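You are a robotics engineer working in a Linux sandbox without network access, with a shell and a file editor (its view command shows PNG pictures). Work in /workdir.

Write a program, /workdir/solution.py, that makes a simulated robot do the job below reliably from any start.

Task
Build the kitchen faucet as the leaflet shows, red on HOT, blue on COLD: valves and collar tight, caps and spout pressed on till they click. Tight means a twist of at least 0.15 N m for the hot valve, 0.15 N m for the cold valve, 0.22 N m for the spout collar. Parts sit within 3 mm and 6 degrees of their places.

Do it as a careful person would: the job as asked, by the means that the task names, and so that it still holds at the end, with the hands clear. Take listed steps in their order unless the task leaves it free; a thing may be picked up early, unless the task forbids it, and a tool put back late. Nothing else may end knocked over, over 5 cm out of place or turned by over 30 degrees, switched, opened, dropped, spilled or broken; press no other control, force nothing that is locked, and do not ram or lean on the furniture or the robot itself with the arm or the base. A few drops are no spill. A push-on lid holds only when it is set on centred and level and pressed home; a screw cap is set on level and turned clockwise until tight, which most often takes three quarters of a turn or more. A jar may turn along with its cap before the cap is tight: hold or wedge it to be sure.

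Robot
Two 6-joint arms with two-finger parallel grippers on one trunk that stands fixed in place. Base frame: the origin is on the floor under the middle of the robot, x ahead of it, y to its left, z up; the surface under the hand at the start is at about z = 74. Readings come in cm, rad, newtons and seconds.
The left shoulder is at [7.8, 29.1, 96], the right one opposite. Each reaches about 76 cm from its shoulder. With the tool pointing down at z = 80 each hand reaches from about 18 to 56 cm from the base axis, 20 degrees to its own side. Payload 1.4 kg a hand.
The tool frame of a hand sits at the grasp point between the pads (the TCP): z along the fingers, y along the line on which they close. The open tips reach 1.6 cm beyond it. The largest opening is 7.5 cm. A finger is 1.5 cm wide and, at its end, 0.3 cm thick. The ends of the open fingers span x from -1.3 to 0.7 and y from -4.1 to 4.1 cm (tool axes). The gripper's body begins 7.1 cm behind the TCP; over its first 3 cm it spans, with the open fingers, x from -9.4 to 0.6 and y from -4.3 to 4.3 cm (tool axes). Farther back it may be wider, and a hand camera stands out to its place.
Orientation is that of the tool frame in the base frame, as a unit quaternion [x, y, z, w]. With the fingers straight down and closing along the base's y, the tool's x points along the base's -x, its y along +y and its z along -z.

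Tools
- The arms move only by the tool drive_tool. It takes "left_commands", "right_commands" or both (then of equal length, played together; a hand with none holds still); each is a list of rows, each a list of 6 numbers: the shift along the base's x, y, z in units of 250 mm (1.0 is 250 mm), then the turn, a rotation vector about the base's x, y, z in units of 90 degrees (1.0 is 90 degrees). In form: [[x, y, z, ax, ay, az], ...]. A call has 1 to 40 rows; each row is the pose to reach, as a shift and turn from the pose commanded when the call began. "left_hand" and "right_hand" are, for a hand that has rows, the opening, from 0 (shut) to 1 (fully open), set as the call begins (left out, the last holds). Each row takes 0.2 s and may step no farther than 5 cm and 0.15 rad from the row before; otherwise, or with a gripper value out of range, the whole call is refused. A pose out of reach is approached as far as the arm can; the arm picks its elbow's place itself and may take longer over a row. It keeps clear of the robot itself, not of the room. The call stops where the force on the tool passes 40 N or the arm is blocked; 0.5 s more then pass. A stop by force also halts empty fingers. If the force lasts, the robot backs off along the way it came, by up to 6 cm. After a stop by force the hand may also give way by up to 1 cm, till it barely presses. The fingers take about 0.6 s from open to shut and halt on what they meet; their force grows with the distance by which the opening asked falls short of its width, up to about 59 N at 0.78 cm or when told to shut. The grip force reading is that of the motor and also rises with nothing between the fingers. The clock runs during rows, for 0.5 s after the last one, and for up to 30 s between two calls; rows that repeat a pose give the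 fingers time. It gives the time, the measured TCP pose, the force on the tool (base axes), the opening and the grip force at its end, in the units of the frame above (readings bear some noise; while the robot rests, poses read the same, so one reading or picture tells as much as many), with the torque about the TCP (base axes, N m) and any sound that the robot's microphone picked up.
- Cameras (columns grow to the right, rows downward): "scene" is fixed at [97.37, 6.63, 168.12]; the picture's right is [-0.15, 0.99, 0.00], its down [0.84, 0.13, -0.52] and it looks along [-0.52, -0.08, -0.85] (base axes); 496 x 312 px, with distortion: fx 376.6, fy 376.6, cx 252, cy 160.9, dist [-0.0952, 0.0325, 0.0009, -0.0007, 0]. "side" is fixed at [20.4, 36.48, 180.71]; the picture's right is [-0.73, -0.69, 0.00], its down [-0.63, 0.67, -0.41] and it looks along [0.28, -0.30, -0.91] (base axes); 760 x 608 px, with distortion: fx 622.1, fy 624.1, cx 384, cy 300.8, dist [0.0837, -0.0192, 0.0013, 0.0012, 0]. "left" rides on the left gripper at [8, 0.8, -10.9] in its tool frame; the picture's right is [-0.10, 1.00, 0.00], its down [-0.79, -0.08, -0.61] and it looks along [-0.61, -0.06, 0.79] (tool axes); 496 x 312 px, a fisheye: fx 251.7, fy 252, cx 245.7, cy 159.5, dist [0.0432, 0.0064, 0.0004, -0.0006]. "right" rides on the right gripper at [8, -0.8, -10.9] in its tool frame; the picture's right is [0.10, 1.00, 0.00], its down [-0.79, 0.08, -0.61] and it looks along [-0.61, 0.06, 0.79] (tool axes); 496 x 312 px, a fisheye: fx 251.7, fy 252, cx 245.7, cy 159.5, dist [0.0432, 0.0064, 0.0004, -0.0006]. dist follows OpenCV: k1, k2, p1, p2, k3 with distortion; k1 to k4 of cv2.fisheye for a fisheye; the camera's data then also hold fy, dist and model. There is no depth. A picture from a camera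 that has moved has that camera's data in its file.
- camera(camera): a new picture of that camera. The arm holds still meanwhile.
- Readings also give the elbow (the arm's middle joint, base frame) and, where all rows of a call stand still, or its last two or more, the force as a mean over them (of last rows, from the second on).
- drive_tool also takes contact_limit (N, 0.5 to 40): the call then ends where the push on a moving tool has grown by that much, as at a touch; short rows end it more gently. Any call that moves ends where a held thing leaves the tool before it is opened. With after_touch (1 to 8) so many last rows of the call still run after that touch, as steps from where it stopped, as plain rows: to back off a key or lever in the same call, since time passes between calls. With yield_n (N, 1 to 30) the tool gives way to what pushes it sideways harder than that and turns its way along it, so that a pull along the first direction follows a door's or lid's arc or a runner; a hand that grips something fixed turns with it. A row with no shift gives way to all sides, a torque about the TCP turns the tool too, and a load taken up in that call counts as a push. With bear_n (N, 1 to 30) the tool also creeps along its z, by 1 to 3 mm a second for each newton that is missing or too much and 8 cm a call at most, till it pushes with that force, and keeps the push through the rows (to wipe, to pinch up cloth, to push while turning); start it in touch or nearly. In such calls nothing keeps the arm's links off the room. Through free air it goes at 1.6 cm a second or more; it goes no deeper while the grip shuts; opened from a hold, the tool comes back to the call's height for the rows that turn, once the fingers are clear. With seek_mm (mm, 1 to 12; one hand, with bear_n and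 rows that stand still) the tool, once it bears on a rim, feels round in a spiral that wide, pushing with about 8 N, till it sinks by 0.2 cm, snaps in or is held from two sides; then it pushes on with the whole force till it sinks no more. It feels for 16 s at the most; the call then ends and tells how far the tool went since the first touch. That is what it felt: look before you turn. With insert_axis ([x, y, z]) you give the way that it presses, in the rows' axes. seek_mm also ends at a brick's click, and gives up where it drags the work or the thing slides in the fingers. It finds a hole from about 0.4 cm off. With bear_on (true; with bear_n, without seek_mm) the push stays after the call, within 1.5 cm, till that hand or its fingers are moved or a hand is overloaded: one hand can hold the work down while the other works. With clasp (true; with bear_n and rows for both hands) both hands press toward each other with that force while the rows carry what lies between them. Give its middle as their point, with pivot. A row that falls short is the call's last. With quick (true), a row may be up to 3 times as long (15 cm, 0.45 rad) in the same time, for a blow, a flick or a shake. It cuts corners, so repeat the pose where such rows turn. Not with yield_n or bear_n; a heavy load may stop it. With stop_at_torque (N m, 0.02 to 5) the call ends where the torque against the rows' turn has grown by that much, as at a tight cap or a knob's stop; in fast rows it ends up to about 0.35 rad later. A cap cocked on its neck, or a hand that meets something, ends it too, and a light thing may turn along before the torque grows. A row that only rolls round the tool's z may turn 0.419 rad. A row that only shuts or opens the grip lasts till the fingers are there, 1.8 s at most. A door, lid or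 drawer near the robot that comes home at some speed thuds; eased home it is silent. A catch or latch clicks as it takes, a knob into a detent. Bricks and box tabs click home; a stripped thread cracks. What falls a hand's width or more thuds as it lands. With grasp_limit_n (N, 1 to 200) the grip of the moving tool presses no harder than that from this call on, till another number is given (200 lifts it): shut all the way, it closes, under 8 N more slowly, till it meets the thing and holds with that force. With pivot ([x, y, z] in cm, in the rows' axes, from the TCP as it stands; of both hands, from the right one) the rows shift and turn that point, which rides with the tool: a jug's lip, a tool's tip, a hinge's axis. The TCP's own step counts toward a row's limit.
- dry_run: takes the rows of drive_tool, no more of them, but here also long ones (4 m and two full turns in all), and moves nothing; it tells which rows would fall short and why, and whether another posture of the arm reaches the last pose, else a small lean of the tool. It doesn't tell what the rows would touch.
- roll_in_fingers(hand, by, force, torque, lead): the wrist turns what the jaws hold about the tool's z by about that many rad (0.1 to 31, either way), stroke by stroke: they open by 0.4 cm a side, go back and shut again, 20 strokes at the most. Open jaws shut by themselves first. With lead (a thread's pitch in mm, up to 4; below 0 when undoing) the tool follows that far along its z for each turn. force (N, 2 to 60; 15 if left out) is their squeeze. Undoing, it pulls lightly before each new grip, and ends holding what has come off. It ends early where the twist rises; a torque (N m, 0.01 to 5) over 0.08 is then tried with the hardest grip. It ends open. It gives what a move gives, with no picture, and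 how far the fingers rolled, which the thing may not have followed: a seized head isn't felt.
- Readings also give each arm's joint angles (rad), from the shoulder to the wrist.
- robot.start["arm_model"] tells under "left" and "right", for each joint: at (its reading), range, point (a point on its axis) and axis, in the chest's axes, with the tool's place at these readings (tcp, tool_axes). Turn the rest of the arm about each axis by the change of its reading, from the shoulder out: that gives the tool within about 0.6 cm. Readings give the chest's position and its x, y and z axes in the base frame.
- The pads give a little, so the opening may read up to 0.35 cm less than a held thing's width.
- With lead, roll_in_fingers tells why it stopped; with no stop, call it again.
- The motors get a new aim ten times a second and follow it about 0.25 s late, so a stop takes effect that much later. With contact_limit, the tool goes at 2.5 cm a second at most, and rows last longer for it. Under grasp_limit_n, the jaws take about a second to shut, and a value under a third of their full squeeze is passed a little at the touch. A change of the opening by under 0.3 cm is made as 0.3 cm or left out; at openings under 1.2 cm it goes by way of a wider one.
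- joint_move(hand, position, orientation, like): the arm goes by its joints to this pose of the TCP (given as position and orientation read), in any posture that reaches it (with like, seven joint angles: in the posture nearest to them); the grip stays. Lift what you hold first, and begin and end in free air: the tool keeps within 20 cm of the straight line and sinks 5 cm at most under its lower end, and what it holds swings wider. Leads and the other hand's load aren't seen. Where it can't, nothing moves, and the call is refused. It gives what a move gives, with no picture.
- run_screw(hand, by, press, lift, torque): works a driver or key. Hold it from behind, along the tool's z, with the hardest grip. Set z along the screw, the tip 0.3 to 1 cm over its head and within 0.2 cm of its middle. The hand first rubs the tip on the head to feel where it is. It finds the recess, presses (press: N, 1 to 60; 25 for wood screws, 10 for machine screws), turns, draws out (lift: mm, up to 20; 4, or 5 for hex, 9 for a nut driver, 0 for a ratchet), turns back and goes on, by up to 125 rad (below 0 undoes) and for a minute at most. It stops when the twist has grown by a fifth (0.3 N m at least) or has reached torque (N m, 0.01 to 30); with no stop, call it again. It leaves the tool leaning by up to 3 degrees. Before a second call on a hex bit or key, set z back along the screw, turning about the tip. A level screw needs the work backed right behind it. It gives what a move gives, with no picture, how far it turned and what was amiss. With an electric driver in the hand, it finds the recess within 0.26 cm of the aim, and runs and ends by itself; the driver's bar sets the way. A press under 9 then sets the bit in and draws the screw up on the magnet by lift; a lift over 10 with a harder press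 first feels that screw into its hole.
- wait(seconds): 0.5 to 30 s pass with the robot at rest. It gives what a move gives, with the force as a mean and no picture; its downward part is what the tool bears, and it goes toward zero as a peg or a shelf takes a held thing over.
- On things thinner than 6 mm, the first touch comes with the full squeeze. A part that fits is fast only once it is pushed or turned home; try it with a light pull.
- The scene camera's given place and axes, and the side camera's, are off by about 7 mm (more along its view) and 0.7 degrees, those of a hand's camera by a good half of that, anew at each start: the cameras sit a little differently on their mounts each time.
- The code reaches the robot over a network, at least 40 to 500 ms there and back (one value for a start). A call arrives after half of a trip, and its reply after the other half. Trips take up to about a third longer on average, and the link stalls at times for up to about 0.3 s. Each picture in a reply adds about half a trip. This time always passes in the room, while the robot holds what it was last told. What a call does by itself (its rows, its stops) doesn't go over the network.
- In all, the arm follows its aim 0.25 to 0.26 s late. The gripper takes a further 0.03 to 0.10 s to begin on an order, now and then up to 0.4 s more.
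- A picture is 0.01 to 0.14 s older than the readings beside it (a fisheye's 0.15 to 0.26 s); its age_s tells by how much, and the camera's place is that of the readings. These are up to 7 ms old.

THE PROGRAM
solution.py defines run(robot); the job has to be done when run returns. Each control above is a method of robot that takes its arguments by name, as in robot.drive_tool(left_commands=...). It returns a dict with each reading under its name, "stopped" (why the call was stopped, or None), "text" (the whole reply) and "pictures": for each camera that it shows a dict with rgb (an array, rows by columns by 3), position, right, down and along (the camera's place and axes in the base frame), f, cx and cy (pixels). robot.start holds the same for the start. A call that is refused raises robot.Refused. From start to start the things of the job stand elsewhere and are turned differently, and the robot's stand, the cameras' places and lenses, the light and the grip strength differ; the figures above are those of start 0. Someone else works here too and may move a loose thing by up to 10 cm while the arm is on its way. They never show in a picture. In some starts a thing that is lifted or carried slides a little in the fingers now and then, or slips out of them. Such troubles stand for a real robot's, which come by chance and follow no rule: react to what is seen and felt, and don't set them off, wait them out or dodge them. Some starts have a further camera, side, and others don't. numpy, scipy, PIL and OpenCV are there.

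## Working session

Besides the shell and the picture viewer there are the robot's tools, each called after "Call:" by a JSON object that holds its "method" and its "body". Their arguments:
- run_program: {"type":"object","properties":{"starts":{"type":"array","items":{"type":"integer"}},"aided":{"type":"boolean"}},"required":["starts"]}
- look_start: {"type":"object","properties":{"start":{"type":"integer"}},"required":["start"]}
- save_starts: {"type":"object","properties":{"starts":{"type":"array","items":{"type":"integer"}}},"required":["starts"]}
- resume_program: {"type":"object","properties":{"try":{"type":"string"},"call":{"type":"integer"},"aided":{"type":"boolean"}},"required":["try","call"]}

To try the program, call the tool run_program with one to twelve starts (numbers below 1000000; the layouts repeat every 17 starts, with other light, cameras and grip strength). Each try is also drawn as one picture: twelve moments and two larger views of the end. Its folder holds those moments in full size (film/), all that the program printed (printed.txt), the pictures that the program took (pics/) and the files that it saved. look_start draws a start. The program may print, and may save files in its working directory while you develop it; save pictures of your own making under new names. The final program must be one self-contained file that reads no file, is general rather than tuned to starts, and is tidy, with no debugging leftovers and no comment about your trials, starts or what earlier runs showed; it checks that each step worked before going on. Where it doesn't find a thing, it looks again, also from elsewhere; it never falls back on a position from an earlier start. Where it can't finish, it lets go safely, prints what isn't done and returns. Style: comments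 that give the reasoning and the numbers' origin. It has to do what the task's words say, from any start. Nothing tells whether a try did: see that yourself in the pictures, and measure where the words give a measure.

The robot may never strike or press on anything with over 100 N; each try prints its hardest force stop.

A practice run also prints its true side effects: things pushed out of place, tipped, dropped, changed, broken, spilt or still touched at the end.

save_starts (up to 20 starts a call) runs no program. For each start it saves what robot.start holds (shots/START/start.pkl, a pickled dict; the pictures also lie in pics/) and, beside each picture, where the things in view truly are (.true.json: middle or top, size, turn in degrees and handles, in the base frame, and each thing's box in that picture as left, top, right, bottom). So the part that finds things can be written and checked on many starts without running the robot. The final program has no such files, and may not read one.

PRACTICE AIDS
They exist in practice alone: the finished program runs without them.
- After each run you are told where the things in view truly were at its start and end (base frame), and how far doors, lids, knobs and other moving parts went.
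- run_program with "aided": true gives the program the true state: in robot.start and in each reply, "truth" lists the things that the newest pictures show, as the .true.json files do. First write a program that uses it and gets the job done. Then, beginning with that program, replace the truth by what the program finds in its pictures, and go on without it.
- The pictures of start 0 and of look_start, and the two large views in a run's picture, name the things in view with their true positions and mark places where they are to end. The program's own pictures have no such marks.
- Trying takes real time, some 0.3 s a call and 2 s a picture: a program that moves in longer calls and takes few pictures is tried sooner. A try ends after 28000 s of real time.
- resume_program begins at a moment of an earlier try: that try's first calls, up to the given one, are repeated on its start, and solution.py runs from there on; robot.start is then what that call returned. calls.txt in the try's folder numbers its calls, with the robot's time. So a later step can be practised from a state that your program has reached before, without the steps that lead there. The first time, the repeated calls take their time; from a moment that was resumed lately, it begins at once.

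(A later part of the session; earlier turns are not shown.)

```bash
cd /workdir && cat src/85_job.py src/70_crew.py
```

```text
# ------------------------------------------------------------------ the job

class Defeat(Exception):
    """The job can't be finished."""


class Job(Fitter):
    """Builds the faucet step by step, and takes a step up anew where it goes wrong."""

    def __init__(self, robot):
        super().__init__(robot)
        self.left = list(STEPS)      # the steps that aren't done yet
        self.current = None          # the one that was last taken up
        self.parts = {}              # for each step, the part that is built in

    def next_move(self, part, step, for_later=False):
        """The move that brings this loose part nearer to its place."""
        return self.planner(part).plan(part.pose, self.goal(step, step.release), self.approach_height(step) - step.release, for_later)

    def candidates(self, step):
        """The loose parts for this step, the one farthest to its side first."""
        parts = [part for part in self.scene.loose if part.shape is step.kind]
        return sorted(parts, key=lambda part: -step.side * carry(inverse(self.scene.front()), part.middle)[1])

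    def find(self, step):
        """A loose part for this step; if none is known, it is looked for, ever more closely."""
        for away in (30.0, 24.0, 20.0):
            if not self.candidates(step) and step.kind in COLOURS:
                self.search_faucet()
            if not self.candidates(step):
                self.search([], away=away)
        if not self.candidates(step):
            raise Defeat(f"no {step.kind.name} was found")
        return self.candidates(step)[0]

    def size_up(self, part, step, for_later):
        """The part as it shows from close by, its next move, and the pictures that the moving arm took of it."""
        arm = self.next_move(part, step, for_later).arm or self.nearest_arm(part.middle)
        for _ in range(2):       # an arm finds its way best by its own camera
            part, pictures = self.inspect(part, arm)
            move = self.next_move(part, step, for_later)
            if move.arm in (arm, None):
                break
            arm = move.arm
        return part, move, [picture for picture in pictures if picture.arm is move.arm]

    def fetch(self, step, for_later=False):
        """Pick up a part for this step; returns the move that it is taken for."""
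        part, move, pictures = self.size_up(self.find(step), step, for_later)
        for _ in range(3):
            if move.risk > 7 and self.shove(part, move.risk - 3):
                part, move, pictures = self.size_up(part, step, for_later)
        if move.cost > 30:
            if part.rating < 0.8:
                self.scene.doubt(part)
            raise Setback(f"the {step.kind.name} is out of reach")
        self.park(self.other(move.arm))
        self.take(move, part, pictures)
        return move

    def bring_forward(self, step):
        """Move this step's part now if it will be hard to get at once the faucet has grown beside it."""
        scene, earlier = self.scene, STEPS[:STEPS.index(step)]
        parts = self.candidates(step)
        if not parts or not over(scene.on_faucet([block(shift(8.0), 20, 25, 0, 1)]), parts[0].middle[None])[0]:
            return
        self.scene = copy.copy(scene)
        self.scene.built = [Thing(each.kind, self.goal(each, each.seated)) for each in earlier]
        self.scene.loose = [part for part in scene.loose if part.shape in [each.kind for each in STEPS[len(earlier):]]]
        later = self.next_move(parts[0], step).cost
        self.scene = scene
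        if later > 3 and self.next_move(parts[0], step, for_later=True).cost < later - 0.5:
            move = self.fetch(step, for_later=True)
            self.keep_at(self.set_down, move.arm, move.put, move.rest)

    def keep_at(self, action, arm, *arguments):
        """Do something with the held part. While that stays in the hand, a further try risks
        less than laying it aside, above all with the spout, which would fall over."""
        for left in reversed(range(4 if arm.held.shape is SPOUT else 2)):
            try:
                return action(arm, *arguments)
            except Setback:
                if not left or arm.held is None or arm.slipped or arm.width < EMPTY:
                    raise
                self.daring += 1.5

    def put_in(self, step):
        # A part that has fallen from the hand and isn't found nearby may have fallen onto its place.
        again, self.current = self.current is step, step
        self.scene.loose = [part for part in self.scene.loose if not (again and self.hangs_on_post(step, part))]
        if again and step.kind in self.scene.missing() and self.confirm(self.nearest_arm(place_of(self.goal(step, 0))), step):
            return
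        for _ in range(4):
            move = self.fetch(step)
            if move.rest is None:
                break
            self.keep_at(self.set_down, move.arm, move.put, move.rest)
        else:
            raise Setback(f"the {step.name} couldn't be brought into a good grip")
        arm, opening, clicks = move.arm, move.grip.opening, self.rig.clicks
        self.keep_at(self.insert, arm, step, move.put)
        if step.kind is SEAL:
            self.slip_on(arm)
            opening = 2.0       # the inner fingertip opens across the post's top
        part = arm.holding()
        self.scene.lost.append(part)      # until it is seen again
        self.let_go(arm, opening, HANDLING[step.kind].clear_way(inverse(arm.held.pose)))
        if not self.confirm(arm, step, part.pose, self.rig.clicks > clicks):
            raise Setback(f"the {step.name} doesn't sit well")

    def confirm(self, arm, step, pose=None, clicked=False):
        """Whether this step's part is built in. If it is seen at its place but isn't, it counts as loose."""
        seen, sits = self.check(arm, step, pose)
        for _ in range(5):
            if not sits and seen.rating > 0.45 and self.hangs_on_post(step, seen):
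                seen, sits = self.check(self.ease_down(step, seen), step, seen.pose)
        goal = self.goal(step, step.rests_at)
        # Only its click tells that a pressed part is home, and that is believed unless the part shows elsewhere.
        built = clicked and (seen.rating < 0.6 or distance(place_of(seen.pose), place_of(goal)) < 0.8) if step.push else sits
        if built:
            self.parts[step] = Thing(step.kind, turned_like(goal, seen.pose, 0.0))
            self.scene.built.append(self.parts[step])
        elif seen.rating > 0.6:
            self.scene.loose.append(Thing(step.kind, seen.pose))
        self.scene.lost = [part for part in self.scene.lost if part.shape in self.scene.missing()]
        return built

    def do(self, step):
        if step not in self.parts:
            self.put_in(step)
        if step.twist:
            self.screw(step, self.parts[step])
        if step.kind is SPOUT:
            self.square_up(step, self.parts[step])
        self.left.remove(step)

    def heed_pops(self):
        """A pop tells that a pressed part has been knocked loose, so the one nearest to the hand is put on anew."""
        while self.rig.pops:
            place, pressed = self.rig.pops.pop(), [step for step in self.parts if step.push]
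            if pressed:
                step = min(pressed, key=lambda step: distance(place[:2], self.parts[step].middle[:2]))
                self.scene.built.remove(self.parts[step])
                self.scene.loose.append(self.parts.pop(step))
                self.left.insert(0, step)

    def recover(self):
        """Empty the hands, and look round the places where parts were lost."""
        for arm in self.arms:
            if arm.held is not None:
                if arm.slipped or arm.width < EMPTY:
                    self.scene.lost.append(arm.holding())
                    arm.held, arm.slipped = None, False
                    arm.nudge(3.0 * UP, step=1.0)
                else:
                    self.lay_aside(arm)
        while self.scene.lost:
            part = self.scene.lost[0]
            self.search([], near=part.middle, reach=10.0 + part.shape.size)
            self.scene.lost = [other for other in self.scene.lost if other is not part]

    def persist(self, action, *arguments, tries=7):
        for k in range(tries):
            self.daring = 1.5 * max(k - 1, 0)
            try:
                if k:
                    self.recover()
                return action(*arguments)
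            except Setback as setback:
                print(f"Setback: {setback}")
        raise Defeat("it went wrong too often")

    def build(self):
        for step in STEPS:
            self.persist(self.bring_forward, step)
        while self.left:
            self.persist(self.do, self.left[0])
            self.heed_pops()

    def stand_down(self):
        """Put away what is held, and take the hands clear."""
        for arm in sorted(self.arms, key=lambda arm: arm.held is None):
            with contextlib.suppress(Setback):
                if arm.held is not None:
                    self.lay_aside(arm)
        for arm in self.arms[::-1] + self.arms:      # one may be in the other's way
            with contextlib.suppress(Setback):
                self.park(arm)


def run(robot):
    job = Job(robot)
    try:
        job.persist(job.survey, tries=2)
        job.build()
    except Defeat as defeat:
        print(f"Giving up: {defeat}")
    job.stand_down()
    print("Not done: " + ", ".join(step.name for step in job.left) if job.left else "The faucet is built.")


# ------------------------------------------------------------------ moving and looking

def parked(arm):
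    """A pose high at the arm's own side, out of the other arm's way."""
    return shift(25.0, 33.0 * arm.side, 103.0) @ pointing(0, 0.15)


class Crew:
    """Both arms in the room: it moves them clear of everything known, and looks with their cameras."""

    def __init__(self, robot):
        self.rig = Rig(robot)
        self.arms = [Arm(self.rig, name) for name in SIDES]
        self.scene = None
        self.unseen = []         # room to stay out of until it has been looked at
        self.daring = 0.0        # how much tighter than usual a way may be, once wider ones have failed

    def other(self, arm):
        return self.arms[arm is self.arms[0]]

    def nearest_arm(self, place):
        return min(self.arms, key=lambda arm: distance(arm_base(arm.side), place))

    def things(self):
        """Everything that stands on the table or beside it."""
        if self.scene is None:
            return self.unseen + TRUNK
        return self.unseen + TRUNK + self.scene.fixtures() + solids_of(self.scene.loose + self.scene.built)

    def solids(self, arm, other_parked=False):
        other = self.other(arm)
        table = block(np.eye(4), 200, 200, 0, TABLE)
        held = [] if other.held is None else solids_of([other.holding()])
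        return self.things() + [table] + held + arm_solids(other, parked(other) if other_parked else other.pose)

    def insist(self, arrived):
        if not arrived:
            raise Setback(self.rig.readings["stopped"] or "a pose was out of reach")

    def go(self, arm, goal, opening=None):
        """Move to the goal by a clear way. If the fingers are to change, they travel with the narrower opening."""
        if opening is not None and opening < arm.opening:
            arm.hold_still(1, opening=opening)
        load = None
        if arm.held is not None:
            points = carry(arm.held.pose, arm.held.shape.points[::3])
            load = np.c_[points, np.full(len(points), 0.3)]
        poses, lack = route(arm, arm.pose, goal, self.solids(arm), load, load is not None and self.scene.hazard)
        if lack > 2.0 + self.daring:
            raise Setback("no clear way was found")
        if not arm.drive(poses, step=3.6 if load is None and lack < 1.0 else 1.8, turn=0.14, rest=1):
            reason = self.rig.readings["stopped"]
            arm.nudge(2.0 * UP, step=1.0)      # off whatever it has met
            raise Setback(reason or "a pose was out of reach")
        # In free air the hand rests near its aim, unless the robot has changed that after a stop.
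        if distance(place_of(arm.aim), place_of(arm.read_pose())) > 0.55 and np.linalg.norm(arm.reading("force")) < 8:
            arm.aim = arm.read_pose()
            self.insist(arm.drive(goal))
        if opening is not None and opening > arm.opening + 0.1:
            arm.hold_still(1, opening=opening)

    def park(self, arm):
        if distance(place_of(arm.pose), place_of(parked(arm))) > 5:
            try:
                self.go(arm, parked(arm))
            except Setback:      # the other arm may have to make way first
                self.go(self.other(arm), parked(self.other(arm)))
                self.go(arm, parked(arm))

    def look(self, arm):
        self.rig.call("wait", seconds=0.5)      # a picture is a quarter of a second old, and the arm lags as much
        return Picture(arm, self.rig.call("camera", camera=arm.name)["pictures"][arm.name])

    def viewpoint_for(self, arm, points, slant, away, azimuth=0.0, unlike=(), hiding=(), solids=()):
        """The best tool pose to see these points from, and what speaks against it.

        slant, away and azimuth (counted from the arm's own direction to them) are wishes;
        the view should differ from those of the pictures in unlike."""
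        target = np.mean(points, axis=0)
        turns, slants, aways = (v.ravel() for v in np.meshgrid(
            np.arange(-2.0, 2.01, 0.2), np.arange(0, 1.35, 0.11), away * np.array([0.85, 1, 1.25, 1.55])))
        tools = viewpoint(arm, target, heading(target - arm_base(arm.side)) + turns, slants, aways[:, None])
        eyes = place_of(tools @ arm.mount)
        costs = (slants - slant) ** 2 + 0.25 * (turns - azimuth) ** 2 + 4 * np.log(aways / away) ** 2
        for picture in unlike:
            costs += 2 * np.exp(-((unit(eyes - target) - unit(place_of(picture.pose) - target)) ** 2).sum(1) / 0.6 ** 2)
        costs += strain(arm, tools, arm.opening if arm.held else FULL_OPENING, self.solids(arm) + list(solids), 3.0)
        hiding = list(hiding) + ([] if self.scene is None else self.scene.hiding())
        best = np.argsort(costs)[:150]
        costs[best] += [5 * hidden(eye, points, hiding).mean() for eye in eyes[best]]
        k = best[np.argmin(costs[best])]
        return tools[k], costs[k]

    def look_at(self, arm, points, slant, away, **wishes):
        """A picture of these points, or None if the arm finds no place to take it from."""
        tool, cost = self.viewpoint_for(arm, np.reshape(points, (-1, 3)), slant, away, **wishes)
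        if cost > 12:
            return None
        self.go(arm, tool, None if arm.held else FULL_OPENING)
        return self.look(arm)

    def try_looks(self, arm, views):
        """Pictures for a list of look_at's arguments, leaving out those that can't be had."""
        self.park(self.other(arm))
        pictures = []
        for points, slant, away, wishes in views:
            try:
                pictures.append(self.look_at(arm, points, slant, away, **wishes))
            except Setback:
                continue
        return [picture for picture in pictures if picture is not None]

    # -------------------------------------------------------------- the first survey

    def survey(self):
        """Find the faucet, calibrate the arms on it, and find the fixtures and the parts."""
        # Until they are found, the spout (18 cm tall) and the wall at the left may be anywhere.
        self.unseen = [block(shift(60.0), 42, 60, 0, 91), block(shift(y=66.0), 100, 20, 0, 200), block(shift(88.0), 20, 60, 0, 102)]
        pictures = []
        for away, slant in ((33, 0.0), (38, 0.4), (33, 0.8)):
            for arm in self.arms:
                places = [(24, 32), (42, 34), (60, 34), (62, 6), (44, 6), (25, 4)]
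                mine = self.try_looks(arm, [((x, y * arm.side, TABLE), slant, away, {}) for x, y in places])
                find_fingertips(arm, mine)
                pictures += mine
            spotted = spot_faucet(pictures)
            fits = [fit for fit in (Thing(FAUCET, pose).fit(picture, 0.7, 0.05) for picture, pose in spotted) if fit.support > 0.45]
            if len({fit.picture.arm for fit in fits}) == len(self.arms):
                break
        else:
            raise Setback("the faucet wasn't found")
        self.scene = Scene(spotted[0][1])
        self.scene.faucet.fits = fits
        calibrate(self.scene.faucet)
        self.refine(pictures, (0.5,))

        # Views from all round make each joint's error show. The small parts are under 7 cm tall.
        self.unseen = [block(self.scene.faucet.pose, 40, 50, 0, 81)] + (
            self.unseen[:1] if self.scene.spout_board is None else [block(self.scene.spout_board, 11, 9, 0, 93)])
        views = [(0, -1.2, 0.5, 27), (6, -0.6, 0.2, 24), (-6, 0, 0.8, 26), (8, 0, 0.3, 20),
                 (6, 0.6, 0.7, 22), (0, 1.2, 0.3, 26), (3, 0.9, 0.1, 22), (0, -0.3, 0.5, 21)]
        for arm in self.arms[::-1]:
            pictures += self.try_looks(arm, [(carry(self.scene.faucet.pose, (0, y * arm.side, 79)), slant, away,
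                                              {"azimuth": azimuth * arm.side}) for y, azimuth, slant, away in views])
        self.refine(pictures, (0.4, 0.25, 0.15))
        self.scene.find_hot_side(pictures)
        self.scene.find_parts(pictures, self.scene.table_span())
        for part in [part for part in self.scene.loose if part.rating < 0.75]:      # the true one may be in the way elsewhere
            with contextlib.suppress(Setback):
                self.inspect(part, self.nearest_arm(part.middle))
        self.unseen = []
        if self.scene.missing():
            self.search(pictures)

    def refine(self, pictures, leeways):
        """Calibrate on the faucet anew, with each of these leeways (cm) for its fits, and find the fixtures."""
        faucet = self.scene.faucet
        for leeway in leeways:
            for picture in pictures:
                picture.reckon()
            fits = [faucet.fit(picture, leeway, leeway / 18) for picture in pictures]
            faucet.fits = [fit for fit in fits if fit.support > 0.45 and fit.count > 80]
            calibrate(faucet)
        for picture in pictures:
            picture.reckon()
        self.scene.find_fixtures(pictures)

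    # -------------------------------------------------------------- looking for parts

    def scan(self, places, pictures, away):
        """Add pictures until each of the places shows well in about two, or is found to be hidden."""
        def worth(picture):
            eye = place_of(picture.pose)
            seen = sample(picture.free, picture.project(places)) * self.scene.trust(eye, places)
            return seen * np.minimum((away / np.linalg.norm(places - eye, axis=1)) ** 3, 1)

        need = 1.5 - sum(worth(picture) for picture in pictures) + np.zeros(len(places))
        near = np.exp(-((places[:, None] - places) ** 2).sum(-1) / 10 ** 2)
        for arm in sorted(self.arms, key=lambda arm: arm.pose[2, 3]):
            mine = places[:, 1] * arm.side >= 0
            while (need[mine] > 0.3).any():
                k = np.argmax(near @ np.maximum(need, 0) * (need > 0.3) * mine)
                earlier = [picture for picture in pictures if worth(picture)[k] > 0.3]
                for picture in self.try_looks(arm, [(places[k], 0.3, 0.85 * away, {"unlike": earlier})]):
                    pictures.append(picture)
                    need -= worth(picture)
                need -= 0.8 * near[k] ** 3

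    @contextlib.contextmanager
    def wary(self):
        """Meanwhile keep clear of the missing parts. One may stand anywhere on the table or the
        faucet, a lost one also where it was or 10 cm from there."""
        scene = self.scene
        self.unseen = [block(scene.faucet.pose, 40, 50, 0, 81), block(scene.faucet.pose, 5, 15, 0, 84)] + [
            drum(shift(*part.middle[:2]), part.shape.size + 10, 0, carry(part.pose, part.shape.body)[:, 2].max())
            for part in scene.lost]
        if SPOUT in scene.missing() and scene.spout_board is not None:
            self.unseen.append(block(scene.spout_board, 11, 9, 0, 93))
        try:
            yield
        finally:
            self.unseen = []

    def search(self, pictures, near=None, reach=14.0, away=30.0):
        """Look over the table, or only within reach of a place, for the parts that are missing."""
        scene = self.scene
        places = carry(scene.faucet.pose, [(x, y, TABLE) for x in np.arange(-25, 24, 4.0) for y in np.arange(-46, 47, 4.0)])
        places[:, 2] = scene.ground(places) + 0.8
        wanted = ~over(placed(scene.leaflet, [UNDER_LEAFLET]), places)
        span = scene.table_span()
        if near is not None:
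            wanted &= np.linalg.norm(places[:, :2] - near[:2], axis=1) < reach
            span = near[:2] - reach - 4, near[:2] + reach + 4
        with self.wary():
            self.scan(places[wanted], pictures, away)
        scene.find_boards(pictures, 0.65)      # they may have been moved, by hand or by a falling part
        scene.find_parts(pictures, span, 0.55 if near is None else 0.72)      # a poor find nearby mustn't end the search

    def search_faucet(self):
        """Look at the faucet from all round, for missing parts that have fallen onto it."""
        scene, pictures = self.scene, []
        with self.wary():
            for arm, (azimuth, slant) in itertools.product(self.arms, ((-0.9, 0.7), (0.0, 0.1), (0.9, 0.6))):
                points = carry(scene.faucet.pose, [(0, y * arm.side, SEAT_TOP) for y in (-6, 4, 14)])
                pictures += self.try_looks(arm, [(points, slant, 24.0, {"azimuth": azimuth * arm.side, "unlike": pictures})])
        span = carry(scene.faucet.pose, [(-12, -22, 0), (12, 22, 0)])[:, :2]
        scene.find_parts(pictures, span, 0.66, scene.strays(pictures, scene.missing()))

    def inspect(self, part, arm):
        """The loose part as close pictures of this arm show it, and those pictures."""
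        kind, pictures, scene = part.shape, [], self.scene
        points = carry(part.pose, kind.points[::len(kind.points) // 8])
        scene.loose.remove(part)
        others = list(scene.loose)
        scene.loose.append(part)
        for azimuth in (-0.5, 0.5, 0.0):
            wishes = {"azimuth": azimuth * arm.side, "unlike": pictures}
            pictures += self.try_looks(arm, [(points, 1.0 if kind is SPOUT else 0.45, 17 + 1.3 * kind.size, wishes)])
            if len(pictures) > 1:
                span = part.middle[:2] - kind.size - 4, part.middle[:2] + kind.size + 4
                found = [scene.examined(guess, pictures) for guess in [Thing(kind, part.pose)] + scene.guesses(pictures, [kind], span, 2)]
                seen = max(found, key=lambda seen: seen.rating * (not any(overlap(seen, other) for other in others + scene.built)))
                if seen.rating > 0.65:
                    scene.loose[-1] = seen
                    return seen, pictures
        scene.doubt(part)
        raise Setback(f"the {kind.name} isn't where it was")
```

```bash
cd /workdir && cat src/75_hands.py src/55_parts.py
```

```text
# ------------------------------------------------------------------ taking and putting

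class Hands(Crew):
    """Takes parts, sets them down and feels for what they meet."""

    def __init__(self, robot):
        super().__init__(robot)
        self.shunned = []        # tool poses at which a part couldn't be taken or moved

    def planner(self, part):
        """A planner for this part, which knows of everything else as an obstacle."""
        rest = copy.copy(self)
        rest.scene = copy.copy(self.scene)
        rest.scene.loose, rest.scene.built = ([other for other in parts if other is not part] for parts in (self.scene.loose, self.scene.built))
        return Planner(part.shape, rest.scene, rest.things(), {arm: rest.solids(arm, other_parked=True) for arm in self.arms}, self.shunned)

    def approach(self, arm, goal):
        """Move gently to the goal; tells whether the hand got there without meeting anything."""
        for _ in range(5):       # friction can feign a touch, so go on while there is headway
            before = place_of(arm.pose)
            if arm.drive(goal, step=1.0, contact_limit=8) or distance(before, place_of(arm.pose)) < 0.15:
                break
        if distance(place_of(arm.pose), place_of(goal)) < 0.8 and arm.settle(goal, 0.1):
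            return True
        self.relax(arm)
        return False

    def sink(self, arm, depth, push, steer=lambda: np.zeros(3), done=lambda: False):
        """Lower the hand in steps of 2 mm by depth, or till it stalls and pushes with that force.
        Tells whether it got that deep freely. steer() gives the sideways error to take out on the way."""
        heights, free = [arm.pose[2, 3]], []
        for _ in range(int(depth / 0.2 + push) + 8):
            left = depth - (heights[0] - heights[-1])
            stalled = len(heights) > 2 and heights[-3] - heights[-1] < 0.2
            force = arm.reading("force")[2] - min(np.median(free or [8.0]), 8.0)
            if left < 0.05 or done() or force > (push if stalled else push + 12):
                return left < 0.05 and force < push / 2
            self.insist(arm.nudge(0.6 * steer() - np.clip(left, 0.12, 0.2) * UP, rest=1))
            heights.append(arm.pose[2, 3])
            # While the hand keeps up with its steps, the force that is read is only the joints' friction.
            if len(free) < 2 or heights[-2] - heights[-1] > 0.12 and len(free) < 4:
                free.append(arm.reading("force")[2])
        return False

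    def press(self, arm, push):
        """Push down till something clicks, with about that force at most. The soft arm would
        swerve and tilt under the load and jam the part, so that is taken out at each step."""
        start, clicks = arm.pose, self.rig.clicks
        for _ in range(45):
            way, about = place_of(start) - place_of(arm.pose), rotvec_between(arm.pose, start)
            if self.rig.clicks > clicks or arm.reading("force")[2] > push or way[2] > 1.2:
                break
            self.insist(arm.nudge(0.7 * beyond(way * [1, 1, 0], 0.08) - 0.15 * UP, 0.7 * beyond(about, 0.007), rest=1))

    def relax(self, arm):
        """Take the push off: the soft joints would spring as the fingers open."""
        self.insist(arm.drive(arm.pose))

    def take(self, move, part, pictures):
        """Pick the loose part up. The pictures are close ones of the same arm."""
        arm, grip, kind = move.arm, move.grip, part.shape
        back = HANDLING[kind].clear_way(inverse(part.pose) @ move.pick)
        self.shunned.append(move.pick)      # unless it turns out well
        self.go(arm, backed(move.pick, back), opening=grip.opening)

        # A last look shows whether it is still there, and from where it counts most.
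        last = self.look(arm)
        seen = self.scene.rested(part.located(pictures[-2:] + [last], spread_of(0.25, (0.02, 0.02, 0.06)), self.scene.hiding()))
        if any(fit.picture is last and fit.count > 25 and fit.support < 0.4 * kind.usual for fit in seen.fits):
            raise Setback(f"the {kind.name} doesn't show where it should")
        tool = seen.pose @ inverse(part.pose) @ move.pick
        flat = np.ptp(carry(seen.pose, kind.body)[:, 2]) < 0.9
        if not self.approach(arm, raised(tool, 0.4 * flat)):
            self.withdraw(arm, back)
            raise Setback(f"the fingers met something on their way to the {kind.name}")
        if flat:     # a flat thing is only caught with the fingertips right on the ground
            self.sink(arm, 1.2, 2.5, steer=lambda: (place_of(tool) - place_of(arm.pose)) * [1, 1, 0])
            self.relax(arm)
        arm.hold_still(6, opening=0.0)
        if not grip.holds(arm.width):
            self.let_go(arm, grip.opening, back)
            raise Setback(f"the fingers didn't catch the {kind.name}")
        self.shunned.pop()
        self.scene.loose.remove(part)
        pose = inverse(arm.pose) @ seen.pose
        if kind.period:      # of its like turns, the one that has the grip's place at the pads
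            pose = min(pose @ spin(Z, np.arange(0, 6.2, kind.period)), key=lambda pose: distance(carry(pose, place_of(grip.place)), PAD))
        elif abs(pose[1, 2]) < 0.7:      # a round part is taken to lie with its y along the hand's
            pose = pose @ spin(Z, heading(pose[1]) - math.pi / 2)
        arm.held, arm.grip = Thing(kind, centred(pose, grip)), grip
        pops = len(self.rig.pops)
        self.insist(arm.nudge((3.0 + 1.0 * (kind is SPOUT)) * UP, step=1.0))
        del self.rig.pops[pops:]      # it may have come off a place where it was half clipped on

    def shove(self, part, most):
        """Push a loose part out of a tight place, if there is a way that risks no more than that."""
        risk, arm, start, way = self.planner(part).shove(part)
        if risk > min(most, 25):
            return False
        self.shunned.append(start)
        self.park(self.other(arm))
        self.go(arm, backed(start, 5.0), opening=0.0)
        if self.approach(arm, start):
            self.approach(arm, frame(way + 0.6 * unit(way)) @ start)      # the first 6 mm only close the gap
            part.pose = frame(beyond((place_of(arm.pose) - place_of(start)) * [1, 1, 0], 0.6)) @ part.pose
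            self.insist(arm.drive(frame(-0.6 * unit(way)) @ arm.pose))
        self.withdraw(arm, 5.0)
        return True

    def withdraw(self, arm, way):
        """Draw the fingers back along their length, and a little upward."""
        self.insist(arm.drive(raised(backed(arm.pose, way), 0.6), step=1.5))

    def let_go(self, arm, opening, way):
        self.relax(arm)
        arm.hold_still(2, opening=opening)
        arm.held = None
        if arm.width < opening - 0.6:      # they have run into something, and would wedge against it
            arm.hold_still(1, opening=max(arm.width - 0.3, 0.0))
        self.withdraw(arm, way)

    def set_down(self, arm, put, rest=None):
        """Leave the held part on the table, with the tool at about this pose, to be taken anew.

        Unless it is known in which rest it will end, it is looked for afterwards."""
        kind, opening = arm.held.shape, min(arm.width + 2.0, FULL_OPENING)
        lowest = carry(put @ arm.held.pose, kind.body)[:, 2].min() - 0.05
        above = raised(put, TABLE + 0.9 - lowest)
        self.go(arm, raised(above, 2.5))
        self.approach(arm, above)
        self.sink(arm, 2.0, 3.0)
        part, way = arm.holding(), HANDLING[kind].clear_way(inverse(arm.held.pose))
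        if rest is not None:
            part.pose = turned_like(shift(*(part.middle - carry(rest, kind.middle))[:2]) @ rest, part.pose, 0.0)
        self.relax(arm)
        (self.scene.lost if rest is None else self.scene.loose).append(part)
        self.let_go(arm, opening, way)

    def lay_aside(self, arm):
        """Set the held part down on a free spot; it is tipped only as far as the hand needs to reach the table."""
        spots, puts, costs = free_spots(self.scene, self.things()), [], []
        for tip in (0.0, -0.35, 0.35, -0.7, 0.7):
            tool = arm.pose @ spin(Y, tip)
            part = Thing(arm.held.shape, tool @ arm.held.pose)
            lowest = min(carry(part.pose, part.shape.body)[:, 2].min(), lowest_tip(arm.side, arm.width + 2.0, tool) - 0.2)
            for spot, yaw in itertools.product(spots, np.radians(np.arange(-180, 180, 20))):
                puts.append(shift(*spot) @ spin(Z, yaw) @ shift(*-part.middle[:2], -lowest) @ tool)
                costs.append(6 * abs(tip))
        puts = np.array(puts)
        self.park(self.other(arm))
        costs += strain(arm, np.array([puts, raised(puts, 3.5), backed(puts, 5.0)]), FULL_OPENING, self.solids(arm)).sum(0)
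        costs += 0.03 * np.linalg.norm(place_of(puts) - place_of(arm.pose), axis=1) + 0.2 * angle_between(puts, arm.pose)
        self.set_down(arm, puts[costs.argmin()])


def centred(pose, grip):
    """A part's pose in the tool frame once the shutting fingers have centred it and, if it lay askew, squared it."""
    pad = carry(pose, place_of(grip.place))
    axis = pose[:3, 2] if abs(pose[1, 2]) < 0.7 else pose[:3, 2] * np.sign(pose[1, 2])
    square = unit(axis * ([1, 0, 1] if abs(pose[1, 2]) < 0.7 else [0, 1, 0]))
    return frame(pad * [1, 0, 1], np.cross(axis, square)) @ shift(*-pad) @ pose


# ------------------------------------------------------------------ the loose parts

# A part's frame has its origin in the middle of its foot and its z upward, as it is built in.
# Its shape (cm) was measured in close pictures.

def lying(height, tilt=math.pi / 2):
    """A part's pose at rest on level 0, its foot's middle at height, tilted toward x."""
    return shift(z=height) @ spin(Y, tilt)


def upside_down(length):
    return lying(length, math.pi)


PATTERN_HEIGHTS = np.array([0.25, 0.45, 1.1, 2.0, 3.0, 4.5])


class Kind(Shape):
    """One kind of part. It can rest standing or in the given poses, and looks the same after a
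    turn by period about its axis. Edge fits of it usually find that share of its edges."""

    def __init__(self, name, pieces, rests, usual, period=0.0):
        self.name, self.usual, self.period = name, usual, period
        axis = np.arange(-14, 4, 0.2)
        points = np.stack(np.meshgrid(axis, axis[axis > -4], np.arange(0.1, 18, 0.2)), -1).reshape(-1, 3)
        self.body = points[np.any([piece.contains(points) for piece in pieces], axis=0)]
        self.points = self.body[np.unique(np.round(self.body / 0.5), axis=0, return_index=True)[1]]      # one in each half centimetre
        middle = (self.body.min(0) + self.body.max(0)) / 2
        super().__init__(pieces, middle, np.linalg.norm(self.body - middle, axis=1).max())
        self.rests = [shift(*-carry(rest, self.middle)[:2]) @ rest for rest in [np.eye(4)] + rests]
        self.reversible = any(rest[2, 2] < -0.99 for rest in rests)      # its ends are easily mistaken
        self.patterns = [(rest, self.pattern(rest)) for rest in self.rests if rest[2, 2] > -0.99]

    def pattern(self, rest):
        """Pattern rows for the part at rest: its colours inside of it, and not in a rim round it."""
        axis = np.arange(-round(self.size + 1.5), round(self.size + 1.5) + 0.1, CELL)
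        heights = PATTERN_HEIGHTS[PATTERN_HEIGHTS < carry(rest, self.body)[:, 2].max()]
        grid = np.stack(np.meshgrid(axis, axis, heights, indexing="ij"), -1)
        local, material = carry(inverse(rest), grid), np.full(grid.shape[:3], -1)
        for piece in self.pieces:
            inside = piece.contains(local)
            material[inside] = piece.material_at(local[inside])
        away = ndimage.distance_transform_edt((material < 0).all(-1), CELL)
        rim = grid[(away > 0.4) & (away < 1.3)].reshape(-1, 3)
        material[material == MIRROR] = -1 if abs(rest[2, 2]) > 0.9 else PALE
        materials, counts = np.unique(material[(material >= 0) & (material != BORE)], return_counts=True)
        rows = []
        for each, share in zip(materials, np.sqrt(counts) / np.sqrt(counts).sum()):
            mine = grid[material == each]
            for points, weight in ((mine, share), (rim[np.isin(rim[:, 2], mine[:, 2])], -share)):
                rows.append(np.c_[points, np.tile([each, weight / len(points)], (len(points), 1))])
        return np.concatenate(rows)

    def yaws(self, rest):
        """The turns about the vertical that make a difference in this rest."""
        upright = abs(rest[2, 2]) > 0.99
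        return np.arange(0, max(self.period if upright else 2 * math.pi, 0.1) - 0.01, math.radians(15))


def all_of(material, corners):
    return [(r, z, material) for r, z in corners]


def valve(name, colour):
    corners = np.arange(6) * math.pi / 3 + math.pi / 6
    return Kind(name, [
        Lathe(all_of(BRASS, [(0, 0), (0.82, 0), (0.82, 0.77)])),
        Prism(1.5 * np.c_[np.cos(corners), np.sin(corners)], 0.77, 2.32, BRASS),
        Lathe([(0.97, 2.32, BRASS), (0.97, 2.7, colour)] + all_of(BRASS, [
            (0.97, 3.4), (0.82, 3.7), (0.35, 3.7), (0.35, 6.7), (0, 6.7)]))], [lying(1.3)], 0.5, math.pi / 3)


def cap(name, colour, usual):
    outline = [(0.4, 0.9, BORE)] + all_of(colour, [(0.4, 0), (0.97, 0), (0.97, 1.17), (0, 1.5)])
    return Kind(name, [Lathe(outline)], [lying(0.97), upside_down(1.5)], usual)


WASHER = Kind("washer", [Lathe(all_of(BLACK, [(0, 0), (0.92, 0)]) + all_of(BRASS, [
    (0.92, 0.38), (0.92, 0.52), (0.27, 0.52), (0.27, 2.8), (0, 2.8)]))], [lying(1.03, math.radians(106))], 0.55)
# Of a washer in its dark seat only the stem shows, and not by its colour.
WASHER_STEM = Shape([Lathe(all_of(PALE, [(0.27, 0.52), (0.27, 2.8), (0, 2.8)]))], WASHER.middle, WASHER.size)
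HOT_VALVE, COLD_VALVE = valve("hot valve", RED), valve("cold valve", BLUE)
SHROUD = Kind("shroud", [Lathe([(1.75, 1.0, BORE)] + all_of(MIRROR, [(1.75, 0), (2.1, 0)]) + all_of(PALE, [
    (2.1, 3.78), (1.52, 4.68), (1.2, 5.2), (0.42, 5.2), (0.42, 4.9)]))],
    [lying(2.1), upside_down(5.2)], 0.43)
# Other parts have the same colours on their heads; a shroud then shows a pale rim round a dark bore.
SHROUD.patterns.append((SHROUD.rests[-1], np.concatenate([
    ring(0, 1.6, 5.2, BLACK, 0.5), ring(1.7, 2.15, 5.2, PALE, 0.5), ring(2.5, 3.4, 5.2, BLACK, -0.5), ring(2.5, 3.4, 5.2, PALE, -0.5)])))
BALL = [(0.38, 2.06), (0.62, 2.38), (0.62, 2.78), (0.3, 3.0), (0, 3.0)]
BAR = all_of(PALE, [(r, -z) for r, z in BALL[::-1]] + BALL)
HANDLE = Kind("handle", [Lathe(all_of(PALE, [(0.44, 0.3), (0.44, 0), (1.18, 0), (1.18, 1.6), (0.44, 1.6), (0.44, 1.3)]))]
              + [Lathe(BAR, shift(z=0.8) @ spin(axis, math.pi / 2)) for axis in (X, Y)], [], 0.38, math.pi / 2)
HOT_CAP, COLD_CAP = cap("hot cap", RED, 0.75), cap("cold cap", BLUE, 0.52)
SEAL = Kind("seal", [Lathe(all_of(BLACK, [(1.07, 0.25), (1.07, 0), (1.7, 0), (1.7, 0.5), (1.07, 0.5), (1.07, 0.25)]))], [], 0.6)
COLLAR = Kind("collar", [Lathe([(0.95, 1.0, BORE)] + all_of(PALE, [
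    (0.95, 0), (1.6, 0), (1.7, 0.07), (1.7, 1.58), (1.62, 1.65), (1.62, 2.53), (1.62, 4.73), (1.55, 4.8)])
    + [(0.96, 4.8, BORE), (0.96, 3.8)])], [lying(1.7), upside_down(4.8)], 0.38)
# On end, its side mirrors whatever it stands on, but its rim stays pale.
COLLAR.patterns.append((COLLAR.rests[0], np.concatenate([
    ring(1.05, 1.65, 4.8, PALE, 1.0), ring(2.0, 3.0, 4.8, PALE, -0.7), ring(0, 0.8, 4.8, PALE, -0.3)])))
ARC_HEIGHT, ARC_RADIUS = 10.7, 5.5
SPOUT = Kind("spout", [
    Lathe([(0, 0, BRASS), (0.75, 0, BRASS), (0.75, 0.5, BLACK), (0.75, 0.8, BRASS)] + all_of(PALE, [
        (0.75, 2.2), (1.1, 2.2), (1.1, 3.25), (0.9, 3.25), (0.9, ARC_HEIGHT)])),
    Bend((-ARC_RADIUS, 0, ARC_HEIGHT), ARC_RADIUS, 0.9),
    Lathe(all_of(PALE, [(0, 8.7), (1.1, 8.7), (1.1, 10.2), (0.9, 10.2), (0.9, ARC_HEIGHT)]), shift(-2 * ARC_RADIUS))],
    [shift(z=1.0) @ spin(X, side * math.pi / 2) for side in (-1, 1)], 0.4, 2 * math.pi)
SPIGOT = Shape(SPOUT.pieces[:1], (0, 0, 1.5), 1.5)      # the spout's straight piece, as a thing round its foot
COLOURS = {WASHER: [BRASS], HOT_VALVE: [BRASS, RED], COLD_VALVE: [BRASS, BLUE], HOT_CAP: [RED], COLD_CAP: [BLUE], SEAL: [BLACK]}
PARTS = [WASHER, WASHER, HOT_VALVE, COLD_VALVE, SHROUD, SHROUD, HANDLE, HANDLE, HOT_CAP, COLD_CAP, SEAL, COLLAR, SPOUT]
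```

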